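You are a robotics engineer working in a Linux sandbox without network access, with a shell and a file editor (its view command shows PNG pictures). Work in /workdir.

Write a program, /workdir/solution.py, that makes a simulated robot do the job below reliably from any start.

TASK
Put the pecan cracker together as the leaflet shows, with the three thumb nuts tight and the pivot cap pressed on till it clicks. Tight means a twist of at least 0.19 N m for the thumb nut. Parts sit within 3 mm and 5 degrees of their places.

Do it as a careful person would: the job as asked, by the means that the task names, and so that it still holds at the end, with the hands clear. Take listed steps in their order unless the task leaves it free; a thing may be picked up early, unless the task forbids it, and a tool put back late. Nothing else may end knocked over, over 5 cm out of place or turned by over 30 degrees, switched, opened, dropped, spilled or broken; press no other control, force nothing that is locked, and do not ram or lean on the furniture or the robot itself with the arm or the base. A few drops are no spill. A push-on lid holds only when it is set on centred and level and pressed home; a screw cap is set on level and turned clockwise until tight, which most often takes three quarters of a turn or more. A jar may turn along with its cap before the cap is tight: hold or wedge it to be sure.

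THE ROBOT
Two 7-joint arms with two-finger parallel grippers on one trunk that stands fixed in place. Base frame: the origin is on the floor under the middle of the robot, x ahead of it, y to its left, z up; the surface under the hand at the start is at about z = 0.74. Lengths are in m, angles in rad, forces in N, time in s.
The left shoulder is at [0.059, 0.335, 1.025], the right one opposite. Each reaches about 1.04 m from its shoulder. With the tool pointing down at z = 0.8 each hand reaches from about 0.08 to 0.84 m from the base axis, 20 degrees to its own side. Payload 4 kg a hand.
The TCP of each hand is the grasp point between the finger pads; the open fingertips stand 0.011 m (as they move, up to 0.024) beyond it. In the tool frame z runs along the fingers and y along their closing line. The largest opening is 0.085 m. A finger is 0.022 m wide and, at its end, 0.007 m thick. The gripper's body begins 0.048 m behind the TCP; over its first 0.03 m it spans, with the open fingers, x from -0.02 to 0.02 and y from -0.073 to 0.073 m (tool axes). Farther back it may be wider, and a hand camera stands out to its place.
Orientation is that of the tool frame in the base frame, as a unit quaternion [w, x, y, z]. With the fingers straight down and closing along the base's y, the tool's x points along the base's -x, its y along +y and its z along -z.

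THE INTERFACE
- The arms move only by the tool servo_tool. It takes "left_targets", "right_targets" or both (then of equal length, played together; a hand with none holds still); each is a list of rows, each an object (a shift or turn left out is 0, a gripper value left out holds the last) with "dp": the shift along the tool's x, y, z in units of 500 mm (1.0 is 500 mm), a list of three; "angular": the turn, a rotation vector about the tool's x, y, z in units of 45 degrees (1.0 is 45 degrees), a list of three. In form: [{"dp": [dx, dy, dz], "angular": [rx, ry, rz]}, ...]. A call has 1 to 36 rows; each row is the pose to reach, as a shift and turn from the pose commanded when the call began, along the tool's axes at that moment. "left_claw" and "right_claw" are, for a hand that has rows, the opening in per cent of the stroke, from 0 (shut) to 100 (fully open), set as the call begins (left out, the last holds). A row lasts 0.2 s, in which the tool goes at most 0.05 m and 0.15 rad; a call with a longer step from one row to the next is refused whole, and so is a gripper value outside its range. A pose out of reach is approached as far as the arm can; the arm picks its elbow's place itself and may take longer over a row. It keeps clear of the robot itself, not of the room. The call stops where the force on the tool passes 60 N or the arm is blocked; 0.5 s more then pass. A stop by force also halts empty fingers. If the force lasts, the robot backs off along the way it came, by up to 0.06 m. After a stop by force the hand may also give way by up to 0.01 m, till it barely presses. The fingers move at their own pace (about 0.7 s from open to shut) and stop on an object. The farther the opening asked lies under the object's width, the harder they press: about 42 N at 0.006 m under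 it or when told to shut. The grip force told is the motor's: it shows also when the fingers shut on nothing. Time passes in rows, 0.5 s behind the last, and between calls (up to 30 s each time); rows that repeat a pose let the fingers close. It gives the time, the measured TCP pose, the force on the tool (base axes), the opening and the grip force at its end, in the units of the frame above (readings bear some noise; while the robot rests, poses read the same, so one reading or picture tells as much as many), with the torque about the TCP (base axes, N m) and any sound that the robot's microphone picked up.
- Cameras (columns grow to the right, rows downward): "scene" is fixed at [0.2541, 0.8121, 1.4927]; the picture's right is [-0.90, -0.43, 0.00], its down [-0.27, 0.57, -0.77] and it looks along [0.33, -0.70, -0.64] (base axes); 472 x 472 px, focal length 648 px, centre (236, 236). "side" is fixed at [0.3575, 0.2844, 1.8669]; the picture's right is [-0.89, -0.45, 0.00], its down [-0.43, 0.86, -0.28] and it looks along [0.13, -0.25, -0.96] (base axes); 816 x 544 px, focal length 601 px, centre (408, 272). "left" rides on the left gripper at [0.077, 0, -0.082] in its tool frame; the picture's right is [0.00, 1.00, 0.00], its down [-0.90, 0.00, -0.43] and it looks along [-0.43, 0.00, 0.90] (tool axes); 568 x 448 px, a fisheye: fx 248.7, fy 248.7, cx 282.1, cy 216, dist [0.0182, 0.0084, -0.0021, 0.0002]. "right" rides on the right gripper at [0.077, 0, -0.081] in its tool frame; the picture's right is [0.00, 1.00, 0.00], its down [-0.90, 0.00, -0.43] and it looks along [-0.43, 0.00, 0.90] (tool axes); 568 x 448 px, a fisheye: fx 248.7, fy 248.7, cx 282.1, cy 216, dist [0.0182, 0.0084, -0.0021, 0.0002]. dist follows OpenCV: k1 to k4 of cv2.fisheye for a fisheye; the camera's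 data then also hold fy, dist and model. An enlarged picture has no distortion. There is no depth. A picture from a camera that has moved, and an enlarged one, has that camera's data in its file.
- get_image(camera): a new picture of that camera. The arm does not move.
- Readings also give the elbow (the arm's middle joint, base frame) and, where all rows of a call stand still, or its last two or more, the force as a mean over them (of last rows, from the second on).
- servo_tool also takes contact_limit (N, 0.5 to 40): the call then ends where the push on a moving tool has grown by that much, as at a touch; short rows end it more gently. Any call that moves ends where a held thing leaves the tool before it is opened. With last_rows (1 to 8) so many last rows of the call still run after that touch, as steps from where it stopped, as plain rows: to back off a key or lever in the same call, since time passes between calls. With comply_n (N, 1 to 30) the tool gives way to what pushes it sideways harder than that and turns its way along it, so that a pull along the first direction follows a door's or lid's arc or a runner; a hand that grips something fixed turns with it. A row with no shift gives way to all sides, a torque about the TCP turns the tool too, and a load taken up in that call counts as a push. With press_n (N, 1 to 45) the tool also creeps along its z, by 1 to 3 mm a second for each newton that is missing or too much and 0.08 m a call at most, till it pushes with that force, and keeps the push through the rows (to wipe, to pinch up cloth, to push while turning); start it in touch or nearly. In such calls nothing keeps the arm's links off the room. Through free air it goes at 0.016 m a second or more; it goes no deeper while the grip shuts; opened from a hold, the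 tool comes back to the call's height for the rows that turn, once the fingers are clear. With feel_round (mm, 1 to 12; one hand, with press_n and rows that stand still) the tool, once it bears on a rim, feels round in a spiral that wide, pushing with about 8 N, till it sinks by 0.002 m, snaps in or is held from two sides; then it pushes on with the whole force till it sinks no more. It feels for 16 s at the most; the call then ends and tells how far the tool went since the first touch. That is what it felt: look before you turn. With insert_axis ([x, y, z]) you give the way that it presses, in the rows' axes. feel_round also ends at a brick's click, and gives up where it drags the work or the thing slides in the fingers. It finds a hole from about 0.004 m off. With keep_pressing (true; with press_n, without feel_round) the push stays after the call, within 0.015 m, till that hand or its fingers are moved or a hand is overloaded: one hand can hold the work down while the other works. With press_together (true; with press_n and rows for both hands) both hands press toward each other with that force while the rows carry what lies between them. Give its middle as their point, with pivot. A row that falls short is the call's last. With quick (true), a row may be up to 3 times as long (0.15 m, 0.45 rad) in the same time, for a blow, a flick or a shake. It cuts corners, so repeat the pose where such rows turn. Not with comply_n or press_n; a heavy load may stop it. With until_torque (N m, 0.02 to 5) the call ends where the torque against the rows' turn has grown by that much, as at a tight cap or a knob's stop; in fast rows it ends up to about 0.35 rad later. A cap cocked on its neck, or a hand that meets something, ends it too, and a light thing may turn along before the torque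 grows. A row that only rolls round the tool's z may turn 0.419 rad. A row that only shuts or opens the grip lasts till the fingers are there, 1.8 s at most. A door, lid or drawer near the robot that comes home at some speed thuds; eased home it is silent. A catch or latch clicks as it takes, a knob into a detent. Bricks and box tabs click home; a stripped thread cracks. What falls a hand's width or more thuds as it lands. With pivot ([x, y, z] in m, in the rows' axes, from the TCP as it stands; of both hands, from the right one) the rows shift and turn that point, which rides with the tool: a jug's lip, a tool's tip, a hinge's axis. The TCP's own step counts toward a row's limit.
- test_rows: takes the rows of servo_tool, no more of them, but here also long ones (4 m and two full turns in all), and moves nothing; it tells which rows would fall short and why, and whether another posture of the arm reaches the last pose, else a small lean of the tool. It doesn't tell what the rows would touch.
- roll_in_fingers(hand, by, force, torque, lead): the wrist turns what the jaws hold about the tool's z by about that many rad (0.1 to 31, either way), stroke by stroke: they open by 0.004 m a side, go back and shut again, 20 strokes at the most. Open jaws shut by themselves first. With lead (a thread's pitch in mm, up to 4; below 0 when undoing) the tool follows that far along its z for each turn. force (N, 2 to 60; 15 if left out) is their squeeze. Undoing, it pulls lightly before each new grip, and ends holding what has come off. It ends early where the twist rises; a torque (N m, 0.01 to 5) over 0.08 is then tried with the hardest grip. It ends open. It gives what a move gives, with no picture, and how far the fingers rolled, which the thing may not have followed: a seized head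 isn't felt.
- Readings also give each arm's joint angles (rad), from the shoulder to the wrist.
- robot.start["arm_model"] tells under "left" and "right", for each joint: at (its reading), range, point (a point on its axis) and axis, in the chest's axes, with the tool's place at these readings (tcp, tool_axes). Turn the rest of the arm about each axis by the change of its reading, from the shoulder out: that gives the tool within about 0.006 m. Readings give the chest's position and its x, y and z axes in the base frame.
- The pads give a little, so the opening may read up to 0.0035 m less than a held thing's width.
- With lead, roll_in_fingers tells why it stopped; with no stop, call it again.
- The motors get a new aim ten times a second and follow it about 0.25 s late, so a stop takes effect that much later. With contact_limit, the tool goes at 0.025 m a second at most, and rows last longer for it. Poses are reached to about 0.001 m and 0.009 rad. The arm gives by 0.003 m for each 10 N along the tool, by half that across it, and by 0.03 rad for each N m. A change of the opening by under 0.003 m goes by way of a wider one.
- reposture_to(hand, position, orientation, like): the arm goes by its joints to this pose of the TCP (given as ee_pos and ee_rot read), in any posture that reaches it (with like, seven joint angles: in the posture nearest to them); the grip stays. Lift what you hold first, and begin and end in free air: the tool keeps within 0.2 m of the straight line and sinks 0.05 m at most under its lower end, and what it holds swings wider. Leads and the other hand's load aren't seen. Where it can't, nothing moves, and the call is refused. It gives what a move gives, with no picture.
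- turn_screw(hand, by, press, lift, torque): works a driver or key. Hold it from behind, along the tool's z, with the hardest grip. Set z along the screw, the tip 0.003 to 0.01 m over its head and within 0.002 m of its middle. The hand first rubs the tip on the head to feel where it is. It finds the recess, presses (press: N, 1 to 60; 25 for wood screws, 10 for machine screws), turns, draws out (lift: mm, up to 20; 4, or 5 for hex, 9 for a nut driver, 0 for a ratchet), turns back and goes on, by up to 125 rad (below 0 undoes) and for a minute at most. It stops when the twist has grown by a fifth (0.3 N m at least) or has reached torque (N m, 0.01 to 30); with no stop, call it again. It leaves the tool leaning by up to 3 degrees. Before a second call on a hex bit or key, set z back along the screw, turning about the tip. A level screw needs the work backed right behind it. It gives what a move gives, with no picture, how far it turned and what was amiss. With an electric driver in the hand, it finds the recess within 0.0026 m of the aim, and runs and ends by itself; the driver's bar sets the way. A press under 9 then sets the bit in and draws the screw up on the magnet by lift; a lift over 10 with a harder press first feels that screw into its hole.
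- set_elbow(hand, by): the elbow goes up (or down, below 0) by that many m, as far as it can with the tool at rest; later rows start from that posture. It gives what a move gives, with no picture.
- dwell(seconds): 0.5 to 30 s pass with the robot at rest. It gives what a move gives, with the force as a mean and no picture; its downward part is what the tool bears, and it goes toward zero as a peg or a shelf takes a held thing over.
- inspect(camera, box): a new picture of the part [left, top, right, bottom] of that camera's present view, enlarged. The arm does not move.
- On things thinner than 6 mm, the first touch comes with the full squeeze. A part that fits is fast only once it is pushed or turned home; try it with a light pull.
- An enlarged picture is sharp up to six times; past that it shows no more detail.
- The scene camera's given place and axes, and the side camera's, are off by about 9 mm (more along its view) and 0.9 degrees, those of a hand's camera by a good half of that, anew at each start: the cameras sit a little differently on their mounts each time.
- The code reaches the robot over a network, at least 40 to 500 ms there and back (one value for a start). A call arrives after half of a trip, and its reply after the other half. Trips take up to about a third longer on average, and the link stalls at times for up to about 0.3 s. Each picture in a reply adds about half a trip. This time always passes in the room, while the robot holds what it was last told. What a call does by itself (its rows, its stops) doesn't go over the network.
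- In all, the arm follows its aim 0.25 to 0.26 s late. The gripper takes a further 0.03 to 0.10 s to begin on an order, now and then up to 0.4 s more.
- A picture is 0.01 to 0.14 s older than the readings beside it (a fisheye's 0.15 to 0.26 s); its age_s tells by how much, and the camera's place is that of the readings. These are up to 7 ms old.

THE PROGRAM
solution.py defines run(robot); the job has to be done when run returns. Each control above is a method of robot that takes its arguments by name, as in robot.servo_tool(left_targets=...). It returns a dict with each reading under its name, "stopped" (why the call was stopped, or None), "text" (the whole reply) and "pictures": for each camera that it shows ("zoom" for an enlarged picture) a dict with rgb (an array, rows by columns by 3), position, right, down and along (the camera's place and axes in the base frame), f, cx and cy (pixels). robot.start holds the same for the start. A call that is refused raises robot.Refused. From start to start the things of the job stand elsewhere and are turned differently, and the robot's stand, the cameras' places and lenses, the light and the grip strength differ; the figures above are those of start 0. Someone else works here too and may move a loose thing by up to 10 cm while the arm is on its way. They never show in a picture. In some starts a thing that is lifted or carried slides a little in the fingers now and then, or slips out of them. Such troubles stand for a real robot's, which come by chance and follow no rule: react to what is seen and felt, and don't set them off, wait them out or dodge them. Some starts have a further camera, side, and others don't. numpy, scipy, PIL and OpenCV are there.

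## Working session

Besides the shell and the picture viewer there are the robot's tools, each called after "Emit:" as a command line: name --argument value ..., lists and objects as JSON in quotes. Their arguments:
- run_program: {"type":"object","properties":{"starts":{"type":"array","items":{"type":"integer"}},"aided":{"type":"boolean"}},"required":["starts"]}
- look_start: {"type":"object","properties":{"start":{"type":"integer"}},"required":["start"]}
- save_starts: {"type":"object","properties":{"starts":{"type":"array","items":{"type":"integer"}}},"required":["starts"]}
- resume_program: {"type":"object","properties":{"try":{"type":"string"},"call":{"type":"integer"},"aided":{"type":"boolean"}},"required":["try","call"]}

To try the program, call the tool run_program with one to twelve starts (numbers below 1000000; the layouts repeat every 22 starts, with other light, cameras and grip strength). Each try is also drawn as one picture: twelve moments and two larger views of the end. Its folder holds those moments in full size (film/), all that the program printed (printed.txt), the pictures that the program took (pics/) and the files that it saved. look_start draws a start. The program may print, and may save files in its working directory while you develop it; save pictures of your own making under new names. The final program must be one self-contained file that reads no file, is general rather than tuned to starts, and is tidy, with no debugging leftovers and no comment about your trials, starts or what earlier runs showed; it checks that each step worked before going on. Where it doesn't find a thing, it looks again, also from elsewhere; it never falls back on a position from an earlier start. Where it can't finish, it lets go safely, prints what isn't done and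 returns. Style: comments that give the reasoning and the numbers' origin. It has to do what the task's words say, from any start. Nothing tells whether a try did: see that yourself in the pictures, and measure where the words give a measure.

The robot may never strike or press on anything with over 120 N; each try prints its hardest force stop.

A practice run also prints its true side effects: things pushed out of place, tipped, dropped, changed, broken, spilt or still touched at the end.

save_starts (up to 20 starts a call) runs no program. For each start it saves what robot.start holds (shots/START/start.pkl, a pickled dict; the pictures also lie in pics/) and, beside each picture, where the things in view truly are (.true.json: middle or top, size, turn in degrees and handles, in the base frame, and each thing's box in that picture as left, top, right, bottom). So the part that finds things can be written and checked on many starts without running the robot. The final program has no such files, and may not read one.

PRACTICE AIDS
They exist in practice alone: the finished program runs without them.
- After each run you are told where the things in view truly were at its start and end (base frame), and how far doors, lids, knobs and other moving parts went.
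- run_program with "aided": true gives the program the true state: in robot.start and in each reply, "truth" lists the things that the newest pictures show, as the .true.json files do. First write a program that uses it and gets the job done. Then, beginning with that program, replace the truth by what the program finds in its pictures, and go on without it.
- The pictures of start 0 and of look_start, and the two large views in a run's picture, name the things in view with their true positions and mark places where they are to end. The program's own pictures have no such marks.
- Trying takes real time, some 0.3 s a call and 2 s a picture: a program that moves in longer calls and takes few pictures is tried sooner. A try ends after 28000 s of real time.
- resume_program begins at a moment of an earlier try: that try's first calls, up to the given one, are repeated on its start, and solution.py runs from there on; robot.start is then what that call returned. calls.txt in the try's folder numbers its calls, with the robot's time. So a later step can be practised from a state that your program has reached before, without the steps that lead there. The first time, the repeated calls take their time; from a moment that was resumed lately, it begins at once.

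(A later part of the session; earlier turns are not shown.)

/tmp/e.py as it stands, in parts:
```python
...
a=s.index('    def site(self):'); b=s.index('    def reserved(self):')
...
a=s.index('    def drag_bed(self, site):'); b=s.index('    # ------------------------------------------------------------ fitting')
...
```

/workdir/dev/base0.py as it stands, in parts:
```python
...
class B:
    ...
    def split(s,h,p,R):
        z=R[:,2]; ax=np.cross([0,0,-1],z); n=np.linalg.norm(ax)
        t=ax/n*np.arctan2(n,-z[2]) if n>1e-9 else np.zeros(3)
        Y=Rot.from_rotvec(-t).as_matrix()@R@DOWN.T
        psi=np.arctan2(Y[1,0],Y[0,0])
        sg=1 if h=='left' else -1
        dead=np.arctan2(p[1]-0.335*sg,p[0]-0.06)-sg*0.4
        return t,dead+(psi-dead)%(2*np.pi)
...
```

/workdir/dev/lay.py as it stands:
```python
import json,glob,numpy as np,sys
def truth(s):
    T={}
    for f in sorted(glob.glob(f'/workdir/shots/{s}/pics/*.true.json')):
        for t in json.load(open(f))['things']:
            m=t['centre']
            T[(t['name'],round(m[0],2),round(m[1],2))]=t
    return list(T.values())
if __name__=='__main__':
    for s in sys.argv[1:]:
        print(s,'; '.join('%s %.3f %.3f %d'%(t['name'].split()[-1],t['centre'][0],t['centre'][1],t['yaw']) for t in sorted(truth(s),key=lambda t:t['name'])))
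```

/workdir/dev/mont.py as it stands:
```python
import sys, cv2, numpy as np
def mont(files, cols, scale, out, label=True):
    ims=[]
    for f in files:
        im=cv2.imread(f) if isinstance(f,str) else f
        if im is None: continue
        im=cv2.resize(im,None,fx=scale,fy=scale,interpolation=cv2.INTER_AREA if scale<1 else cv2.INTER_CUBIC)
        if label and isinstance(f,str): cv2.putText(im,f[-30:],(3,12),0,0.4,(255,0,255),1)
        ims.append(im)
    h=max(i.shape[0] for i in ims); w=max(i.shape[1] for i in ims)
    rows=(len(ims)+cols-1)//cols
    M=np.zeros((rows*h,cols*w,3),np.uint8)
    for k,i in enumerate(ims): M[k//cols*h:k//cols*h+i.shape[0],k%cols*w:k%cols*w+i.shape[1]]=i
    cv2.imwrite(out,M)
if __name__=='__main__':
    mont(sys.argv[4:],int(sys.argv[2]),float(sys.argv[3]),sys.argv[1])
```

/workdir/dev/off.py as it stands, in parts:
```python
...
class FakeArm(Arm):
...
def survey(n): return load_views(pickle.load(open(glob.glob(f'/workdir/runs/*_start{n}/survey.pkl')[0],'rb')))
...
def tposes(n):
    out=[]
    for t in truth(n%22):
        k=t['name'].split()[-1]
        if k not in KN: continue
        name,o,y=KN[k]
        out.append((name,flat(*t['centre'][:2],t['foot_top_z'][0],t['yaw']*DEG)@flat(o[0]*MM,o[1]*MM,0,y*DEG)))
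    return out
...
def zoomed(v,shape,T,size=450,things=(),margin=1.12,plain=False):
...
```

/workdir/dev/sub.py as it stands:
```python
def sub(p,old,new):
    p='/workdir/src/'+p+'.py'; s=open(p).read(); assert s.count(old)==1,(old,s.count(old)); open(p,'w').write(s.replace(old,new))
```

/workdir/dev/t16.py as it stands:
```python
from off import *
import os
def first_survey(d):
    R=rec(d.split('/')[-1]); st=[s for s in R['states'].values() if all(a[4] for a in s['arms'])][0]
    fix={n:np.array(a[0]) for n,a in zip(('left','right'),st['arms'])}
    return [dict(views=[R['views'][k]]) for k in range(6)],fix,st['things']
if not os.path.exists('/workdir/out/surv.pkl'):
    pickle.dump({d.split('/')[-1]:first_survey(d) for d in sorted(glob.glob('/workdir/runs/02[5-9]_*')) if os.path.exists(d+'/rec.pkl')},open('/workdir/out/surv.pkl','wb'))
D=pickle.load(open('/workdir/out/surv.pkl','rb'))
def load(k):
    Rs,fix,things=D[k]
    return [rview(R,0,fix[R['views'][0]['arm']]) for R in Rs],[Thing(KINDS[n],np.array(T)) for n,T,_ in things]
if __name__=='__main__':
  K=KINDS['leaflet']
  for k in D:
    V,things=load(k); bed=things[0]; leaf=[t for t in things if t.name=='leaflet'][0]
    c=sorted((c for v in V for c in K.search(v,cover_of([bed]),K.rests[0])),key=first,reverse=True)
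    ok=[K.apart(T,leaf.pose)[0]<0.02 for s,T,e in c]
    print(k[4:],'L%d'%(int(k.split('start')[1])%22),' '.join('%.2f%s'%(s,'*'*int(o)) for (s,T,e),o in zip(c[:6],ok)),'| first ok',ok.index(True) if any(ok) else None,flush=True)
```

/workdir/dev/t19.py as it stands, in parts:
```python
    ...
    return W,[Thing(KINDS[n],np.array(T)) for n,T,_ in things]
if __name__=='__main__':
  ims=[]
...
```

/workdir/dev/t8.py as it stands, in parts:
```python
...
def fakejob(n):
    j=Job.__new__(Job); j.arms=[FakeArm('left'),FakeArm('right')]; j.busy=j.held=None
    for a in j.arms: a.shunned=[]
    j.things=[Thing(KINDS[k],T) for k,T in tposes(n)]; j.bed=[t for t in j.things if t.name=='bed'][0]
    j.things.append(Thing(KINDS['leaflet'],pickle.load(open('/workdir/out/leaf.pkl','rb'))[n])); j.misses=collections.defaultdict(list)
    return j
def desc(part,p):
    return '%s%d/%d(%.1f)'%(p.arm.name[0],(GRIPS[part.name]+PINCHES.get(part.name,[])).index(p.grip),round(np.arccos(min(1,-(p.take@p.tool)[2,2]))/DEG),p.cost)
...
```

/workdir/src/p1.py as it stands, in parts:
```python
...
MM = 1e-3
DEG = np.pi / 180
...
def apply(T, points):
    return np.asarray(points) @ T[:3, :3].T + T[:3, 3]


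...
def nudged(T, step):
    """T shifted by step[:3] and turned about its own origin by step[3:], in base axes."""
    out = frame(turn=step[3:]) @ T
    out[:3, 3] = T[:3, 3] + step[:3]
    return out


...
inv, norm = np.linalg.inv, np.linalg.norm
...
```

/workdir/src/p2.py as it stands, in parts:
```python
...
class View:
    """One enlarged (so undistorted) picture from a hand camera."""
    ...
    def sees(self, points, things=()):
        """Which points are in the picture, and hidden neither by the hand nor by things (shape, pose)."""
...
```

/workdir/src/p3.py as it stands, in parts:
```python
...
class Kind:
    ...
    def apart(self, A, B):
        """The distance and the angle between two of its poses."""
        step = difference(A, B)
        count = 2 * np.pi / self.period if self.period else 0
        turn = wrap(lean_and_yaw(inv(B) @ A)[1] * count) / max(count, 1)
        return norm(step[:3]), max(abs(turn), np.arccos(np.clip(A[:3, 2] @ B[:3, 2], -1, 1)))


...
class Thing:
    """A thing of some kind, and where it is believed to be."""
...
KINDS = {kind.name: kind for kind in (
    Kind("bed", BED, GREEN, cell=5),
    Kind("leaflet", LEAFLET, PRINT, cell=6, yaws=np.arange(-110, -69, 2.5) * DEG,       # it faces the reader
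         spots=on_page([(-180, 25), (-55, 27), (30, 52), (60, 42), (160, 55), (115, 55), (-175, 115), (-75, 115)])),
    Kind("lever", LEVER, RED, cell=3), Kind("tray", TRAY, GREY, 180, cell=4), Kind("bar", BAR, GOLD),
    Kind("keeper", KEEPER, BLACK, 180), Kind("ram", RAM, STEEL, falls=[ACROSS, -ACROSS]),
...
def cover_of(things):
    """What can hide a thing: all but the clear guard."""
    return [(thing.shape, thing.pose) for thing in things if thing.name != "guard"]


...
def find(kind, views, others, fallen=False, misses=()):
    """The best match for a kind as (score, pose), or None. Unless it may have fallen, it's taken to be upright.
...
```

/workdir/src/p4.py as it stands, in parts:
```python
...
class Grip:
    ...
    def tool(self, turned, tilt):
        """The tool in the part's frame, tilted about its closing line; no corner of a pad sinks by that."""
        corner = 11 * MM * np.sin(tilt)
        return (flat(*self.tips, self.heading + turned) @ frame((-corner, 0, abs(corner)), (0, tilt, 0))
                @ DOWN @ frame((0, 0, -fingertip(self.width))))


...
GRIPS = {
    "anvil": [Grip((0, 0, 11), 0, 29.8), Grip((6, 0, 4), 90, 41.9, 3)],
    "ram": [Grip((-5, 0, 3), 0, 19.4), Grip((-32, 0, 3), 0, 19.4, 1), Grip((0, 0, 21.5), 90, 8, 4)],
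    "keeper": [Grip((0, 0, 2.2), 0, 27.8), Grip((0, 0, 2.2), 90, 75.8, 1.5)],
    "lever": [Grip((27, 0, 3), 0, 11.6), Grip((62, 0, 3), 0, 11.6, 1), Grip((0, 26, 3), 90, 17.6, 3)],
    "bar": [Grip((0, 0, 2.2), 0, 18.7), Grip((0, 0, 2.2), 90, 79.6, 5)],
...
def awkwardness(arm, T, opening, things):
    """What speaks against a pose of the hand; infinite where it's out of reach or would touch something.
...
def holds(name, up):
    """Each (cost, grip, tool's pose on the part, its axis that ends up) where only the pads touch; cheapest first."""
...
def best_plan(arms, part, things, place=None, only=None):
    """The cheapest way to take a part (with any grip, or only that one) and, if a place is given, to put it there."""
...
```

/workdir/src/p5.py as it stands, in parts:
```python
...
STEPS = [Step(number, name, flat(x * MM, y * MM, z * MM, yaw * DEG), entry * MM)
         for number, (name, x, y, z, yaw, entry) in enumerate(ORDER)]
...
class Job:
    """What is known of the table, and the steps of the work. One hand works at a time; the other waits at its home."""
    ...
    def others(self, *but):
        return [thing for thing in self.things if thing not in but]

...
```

View /workdir/out/m1.png

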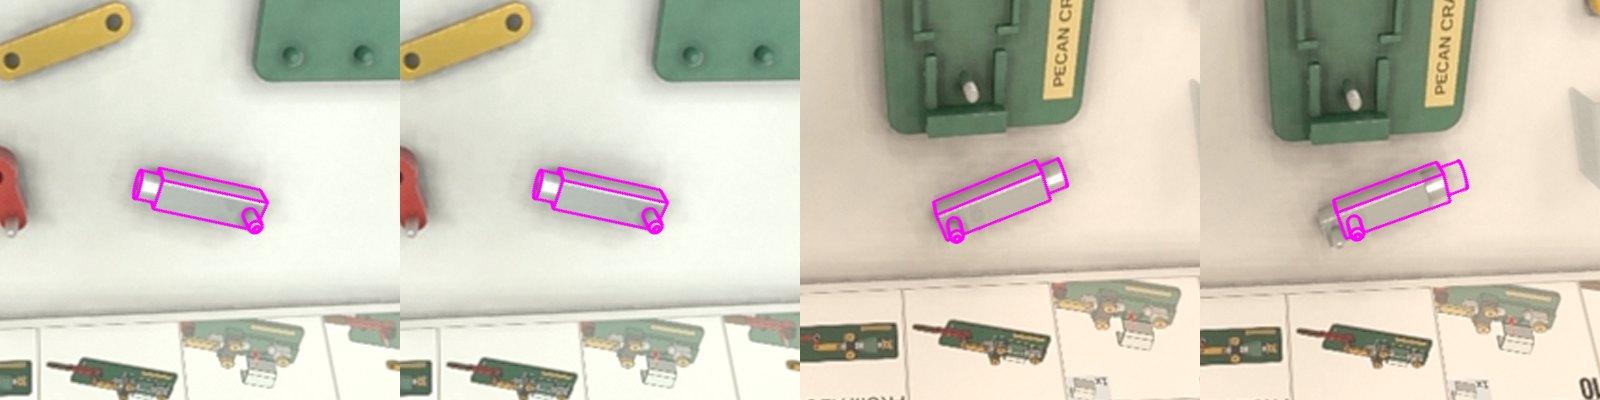

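```bash
cd /workdir/dev; grep inspect ../runs/030_start405/calls.txt | sed -n 13,32p | tr '\n' ';'; echo; cat > t20.py <<'EOF'
from t8 import *
rng=np.random.default_rng(0)
for n in 9,14:
    j=fakejob(n); ram=[t for t in j.things if t.name=='ram'][0]; T0=ram.pose
    print(n,[(a.name[0],GRIPS['ram'].index(g),round(np.degrees(np.arccos(-tool[2,2]))),round(c+awkwardness(a,T0@tool,g.width+10*MM,j.others(ram)),1)) for c,g,tool,up in holds('ram',(0,0,1)) for a in j.arms if awkwardness(a,T0@tool,g.width+10*MM,j.others(ram))<np.inf])
    o=[]
    for k in range(20):
        ram.pose=nudged(T0,np.r_[rng.normal(0,1.5e-3,2),0,0,0,rng.normal(0,1.5*DEG)]); p=best_plan(j.arms,ram,j.others(ram)); o.append(desc(ram,p) if p.arm else 'X')
    print(o)
EOF
OMP_NUM_THREADS=1 python t20.py; python - <<'EOF'
import glob,cv2,numpy as np
fs=sorted(glob.glob('/workdir/runs/030_start405/pics/*_zoom.png'))[16:34]
ims=[cv2.putText(cv2.resize(cv2.imread(f),(260,260)),f[-12:-9],(4,16),0,.55,(255,0,255),2) for f in fs]
cv2.imwrite('/workdir/out/v.png',np.vstack([np.hstack(ims[i:i+6]) for i in range(0,18,6)]))
EOF
```

```text
32 119.5 s inspect;37 132.1 s inspect;39 133.8 s inspect;44 146.0 s inspect;48 162.1 s inspect;53 174.7 s inspect;55 176.4 s inspect;60 187.7 s inspect;112 376.1 s inspect;114 379.2 s inspect;117 386.7 s inspect;119 389.6 s inspect;121 393.3 s inspect;123 396.4 s inspect;125 433.0 s inspect;130 444.3 s inspect;136 457.1 s inspect;141 467.1 s inspect;143 469.2 s inspect;148 479.5 s inspect;
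9 [('l', 2, 4, np.float64(5.4)), ('l', 2, 8, np.float64(5.8)), ('l', 2, 12, np.float64(6.4)), ('r', 1, 28, np.float64(7.4)), ('r', 0, 34, np.float64(7.6)), ('l', 2, 17, np.float64(7.4)), ('r', 1, 34, np.float64(8.2)), ('r', 0, 40, np.float64(8.4)), ('l', 2, 22, np.float64(8.4)), ('r', 1, 40, np.float64(9.1)), ('r', 0, 46, np.float64(9.3)), ('l', 2, 28, np.float64(9.6)), ('r', 1, 46, np.float64(10.2)), ('r', 0, 52, np.float64(10.4)), ('l', 2, 34, np.float64(10.8)), ('r', 1, 52, np.float64(11.4)), ('l', 2, 40, np.float64(12.0)), ('r', 2, 40, np.float64(13.5)), ('l', 2, 46, np.float64(13.2)), ('r', 2, 46, np.float64(14.4)), ('l', 2, 52, np.float64(14.4)), ('r', 2, 52, np.float64(15.5))]
['l2/4(5.4)', 'l2/4(5.4)', 'l2/4(5.5)', 'l2/4(5.4)', 'l2/4(5.4)', 'l2/4(5.4)', 'l2/4(5.4)', 'l2/4(5.5)', 'l2/4(5.5)', 'l2/4(5.4)', 'l2/4(5.4)', 'l2/4(5.4)', 'l2/4(5.4)', 'l2/4(5.5)', 'l2/4(5.5)', 'l1/17(5.3)', 'l2/4(5.5)', 'l2/4(5.4)', 'l2/4(5.4)', 'l2/4(5.5)']
14 [('l', 0, 12, np.float64(3.1)), ('l', 0, 12, np.float64(3.1)), ('l', 1, 8, np.float64(3.2)), ('l', 1, 8, np.float64(3.2)), ('l', 0, 17, np.float64(3.7)), ('l', 0, 17, np.float64(3.7)), ('l', 1, 12, np.float64(3.8)), ('l', 1, 12, np.float64(3.8)), ('l', 0, 22, np.float64(4.4)), ('l', 1, 17, np.float64(4.4)), ('l', 1, 17, np.float64(4.4)), ('l', 1, 22, np.float64(5.4)), ('l', 0, 28, np.float64(5.6)), ('l', 2, 12, np.float64(7.2)), ('l', 2, 12, np.float64(7.2)), ('l', 1, 28, np.float64(6.6)), ('l', 0, 34, np.float64(6.8)), ('l', 2, 17, np.float64(7.8)), ('l', 2, 17, np.float64(7.8)), ('l', 1, 34, np.float64(7.8)), ('l', 0, 40, np.float64(8.0)), ('l', 2, 22, np.float64(8.4)), ('r', 2, 22, np.float64(8.9)), ('l', 1, 40, np.float64(9.0)), ('l', 0, 46, np.float64(9.2)), ('l', 2, 28, np.float64(9.6)), ('r', 2, 28, np.float64(9.6)), ('l', 1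, 46, np.float64(10.2)), ('l', 0, 52, np.float64(10.5)), ('l', 2, 34, np.float64(10.8)), ('r', 2, 34, np.float64(10.8)), ('l', 1, 52, np.float64(11.4)), ('l', 2, 40, np.float64(12.0)), ('r', 2, 40, np.float64(12.0)), ('l', 2, 46, np.float64(13.3)), ('r', 2, 46, np.float64(13.2)), ('l', 2, 52, np.float64(14.5)), ('r', 2, 52, np.float64(14.4))]
['l1/4(2.7)', 'l0/12(3.1)', 'l0/12(3.1)', 'l1/4(2.7)', 'l0/12(3.1)', 'l1/4(2.7)', 'l0/12(3.1)', 'l0/12(3.1)', 'l1/4(2.7)', 'l0/12(3.1)', 'l0/12(3.1)', 'l1/4(2.7)', 'l0/12(3.1)', 'l1/4(2.7)', 'l0/12(3.1)', 'l1/4(2.7)', 'l1/4(2.7)', 'l0/12(3.1)', 'l0/12(3.1)', 'l0/12(3.1)']
```

View /workdir/out/v.png

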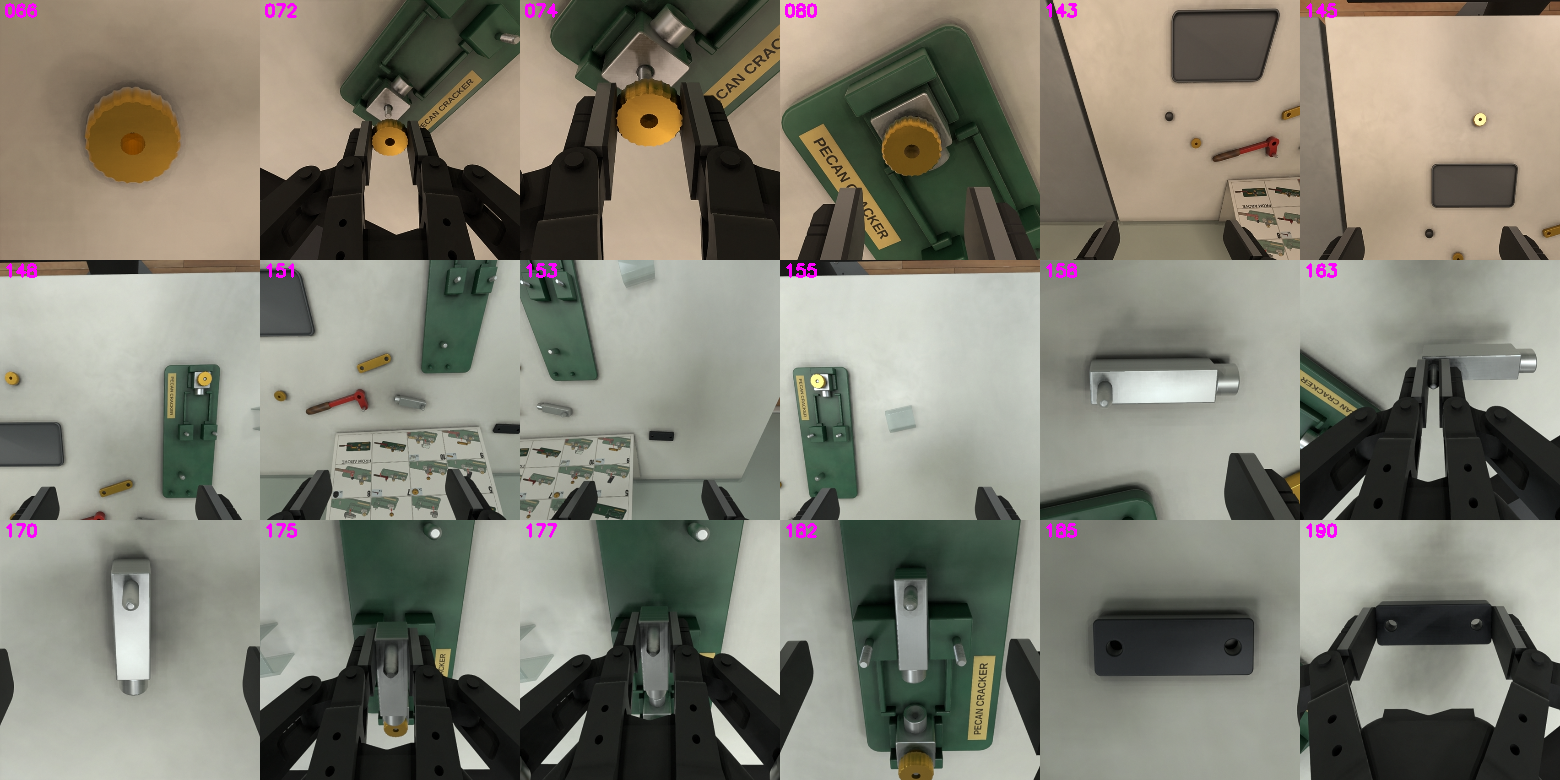

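```bash
cd /workdir/dev; cat > t21.py <<'EOF'
# replay the first survey of an unaided run from its pictures
from off import *
import json
def replay(d):
    fs=iter(sorted(glob.glob(d+'/pics/*_zoom.png')))
    j=Job.__new__(Job); j.arms=[FakeArm('left'),FakeArm('right')]; j.things=[]; j.bed=j.busy=j.held=None; j.last_seen={}; j.dropped=set(); j.misses=collections.defaultdict(list); j.V=[]
    for a in j.arms:
        a.calibrated=False; a.opening=0.085; a.side=1 if a.name=='left' else -1
        M=np.eye(4); M[:3,:3]=Rotation.from_matrix(np.array([(0,1,0),(-.9,0,-.43),(-.43,0,.9)]).T).as_matrix(); M[:3,3]=(0.077,0,-0.082); a.mounts=[M]
        def look(p,r,a=a):
            f=next(fs); rgb=cv2.imread(f)[...,::-1]; v=View(dict(json.load(open(f[:-3]+'json')),rgb=rgb),a); v.rgb=rgb; j.V.append(v); return v
        a.look=look
    j.travel=lambda *a:None
    j.survey(STEPS[0],0); return j
if __name__=='__main__':
  ims=[]
  for d in sys.argv[1:]:
    j=replay('/workdir/runs/'+d); TR=tposes(int(d.split('start')[1])); o=d
    for t in j.things:
        c=[norm(apply(T,t.shape.middle)-t.middle) for k,T in TR if k==t.name]
        if c and min(c)>0.005:
            o+=' BAD %s %s'%(t.name,t.middle*1e3)
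            ims+=[zoomed(v,t.shape,t.pose,400,cover_of(j.others(t)),margin=3) for v in j.V[:6] if v.sees(apply(t.pose,t.shape.points),cover_of(j.others(t))).sum()>6]
    print(o,len(j.things),flush=True)
  if ims: mont(ims,4,1,'/workdir/out/m1.png')
EOF
OMP_NUM_THREADS=1 python t21.py 030_start405 030_start410
```

```text
030_start405 13
030_start410 BAD ram [1043.98  353.35  760.1 ] 13
```

View /workdir/out/m1.png

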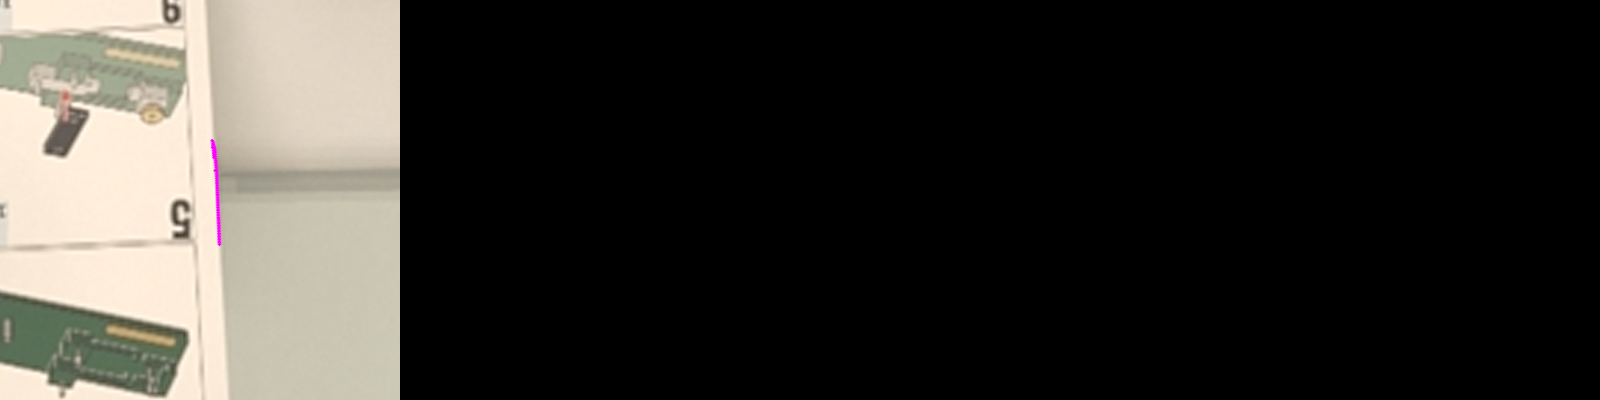

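```bash
cd /workdir/dev; cat > e_tmp.py <<'EOF'
from sub import sub
sub('p3','''        paint = hits.mean() if len(hits) else 0.7
''','''        paint = hits.sum() / max(len(hits), 4)      # a sliver beside what hides it may be just that thing's edge
''')
EOF
python e_tmp.py; rm e_tmp.py; cat > t22.py <<'EOF'
from t16 import *
for k in list(D)[int(sys.argv[1])::2]:
    V,things=load(k); found=[things[0]]; TR=tposes(int(k.split('start')[1])); o=k[4:]
    b=max(filter(None,(find(KINDS['bed'],[v],[]) for v in V)),key=first); o+=' bed %.2f%s'%(b[0],'' if KINDS['bed'].apart(b[1],things[0].pose)<(0.005,) else ' BAD')
    for name in ['leaflet','lever','tray','bar','keeper','ram','anvil','guard','nut','nut','nut','cap']:
        f=find(KINDS[name],V,found)
        if not f: o+=' NO-'+name; continue
        t=Thing(KINDS[name],f[1]); found.append(t); c=[norm(apply(T,t.shape.middle)-t.middle) for n,T in TR if n==name]
        o+=' %s%.0f'%(name[:2],f[0]*100)+(' BAD%.0f'%(min(c)*1e3) if c and min(c)>0.005 else '')
    print(o,flush=True)
EOF
export OMP_NUM_THREADS=1; (timeout 560 python t22.py 0 > /tmp/a0 2>&1 &) ; timeout 560 python t22.py 1 > /tmp/a1 2>&1; sleep 3; cat /tmp/a0 /tmp/a1
```

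```text
start220 bed 0.96 le73 le88 tr78 ba94 ke95 ra68 an76 gu99 nu89 nu85 nu83 ca82
start228 bed 0.92 le77 le96 tr75 ba96 ke94 ra79 an79 gu91 nu87 nu82 nu81 ca81
start237 bed 0.93 le74 le88 tr59 ba84 ke88 ra74 an70 gu98 nu89 nu97 nu97 ca79
start309 bed 0.95 le69 le89 tr75 ba92 ke94 ra83 an71 gu93 nu98 nu90 nu97 ca85
start312 bed 0.97 le68 le73 tr73 ba57 BAD406 ke77 ra61 an55 gu73 nu87 nu81 nu78 ca73
start315 bed 0.90 le70 le82 tr67 ba79 ke80 ra79 an67 gu88 nu83 nu83 nu78 ca82
start318 bed 0.96 le73 le80 tr78 ba90 ke86 ra81 an77 gu93 nu96 nu95 nu80 ca81
start320 bed 0.87 le70 le71 tr75 ba86 ke81 ra74 an87 gu85 nu85 nu95 nu71 ca79
start322 bed 0.91 le75 le78 tr81 ba86 ke82 ra83 an75 gu97 nu92 nu91 nu79 ca79
start315 bed 0.90 le69 le81 tr71 ba86 ke87 ra78 an77 gu97 nu87 nu85 nu84 ca84
start225 bed 0.96 le73 le84 tr79 ba89 ke95 ra84 an77 gu94 nu91 nu85 nu81 ca85
start236 bed 0.93 le73 le65 tr62 ba81 ke89 ra69 an61 gu82 nu96 nu89 nu78 ca93
start241 bed 0.82 le64 le76 tr64 ba83 ke79 ra78 an67 gu95 nu82 nu79 nu76 ca72
start311 bed 0.96 le67 le80 tr71 ba78 ke94 ra69 an76 gu99 nu85 nu83 nu78 ca86
start314 bed 0.94 le74 le87 tr80 ba82 ke94 ra81 an75 gu93 nu94 nu98 nu95 ca87
start317 bed 0.89 le66 le76 tr77 ba76 ke77 ra75 an71 gu98 nu89 nu86 nu94 ca87
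start319 bed 0.93 le70 le81 tr57 ba89 ke82 ra71 an76 gu75 nu94 nu94 nu84 ca82
start321 bed 0.90 le72 le84 tr81 ba88 ke93 ra82 an74 gu98 nu88 nu92 nu85 ca86
start323 bed 0.92 le78 le83 tr73 ba83 ke84 ra87 an76 gu92 nu89 nu88 nu79 ca71
start327 bed 0.94 le79 le88 tr88 ba93 ke84 ra77 an82 gu91 nu98 nu96 nu93 ca88
```

```bash
cd /workdir && ls && cat mk.sh && diff solution.py out/final_030.py && echo same; cat dev/chk.py
```

```text
__pycache__
dev
mk.sh
out
pics
runs
shots
solution.py
src
start0
#!/bin/sh
cd /workdir; if [ "$1" = final ]; then cat src/p[1-5].py > solution.py; else cat src/p[1-5].py dev/log.py $1 > solution.py; fi; python -m py_compile solution.py && wc -l solution.py
same
# lines: start  then x y z yaw (mm, deg) of bed anvil ram keeper lever bar guard nut nut nut cap
import sys,numpy as np,itertools
P=dict(anvil=(-107,12,767,360),ram=(-8,12,774,360),keeper=(-10,12,780,180),lever=(155.5,-5,774,360),bar=(54,12,779,360),guard=(-60,12,774,180),cap=(84,-18,783,0))
N=np.array([(-113,12,787),(-10,40,792),(-10,-16,792)])
for l in sys.stdin:
    w=l.replace(';',' ').split()
    if not w: continue
    a=np.array(w[1:],float).reshape(11,4); bed=a[0]
    def loc(y):
        c,s=np.cos(np.radians(y)),np.sin(np.radians(y)); d=a[:,:2]-bed[:2]
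        return np.c_[d@[c,s],d@[-s,c],a[:,2]]
    def nuts(L): return min((np.linalg.norm(L[7:10][list(p)]-N,axis=1) for p in itertools.permutations(range(3))),key=sum)
    y=min(bed[3]+np.linspace(-.5,.5,21),key=lambda y:(nuts(loc(y))**2).sum()+np.linalg.norm(loc(y)[10]-P['cap'][:3])**2); L=loc(y)
    o=[]
    for i,k in zip((1,2,3,4,5,6,10),P):
        p=P[k]; t=abs((a[i,3]-y+p[3]/2)%p[3]-p[3]/2) if p[3] else 0
        o.append((k,np.linalg.norm(L[i]-p[:3]),t))
    o.append(('nuts',nuts(L).max(),0)); d=max(o,key=lambda x:x[1]); t=max(o,key=lambda x:x[2])
    print(w[0],'OK ' if d[1]<3 and t[2]<5 else 'BAD','worst %s %.1f mm, %s %.1f deg |'%(d[0],d[1],t[0],t[2]),' '.join('%s %.1f'%(k[:3],e) for k,e,_ in o))
```

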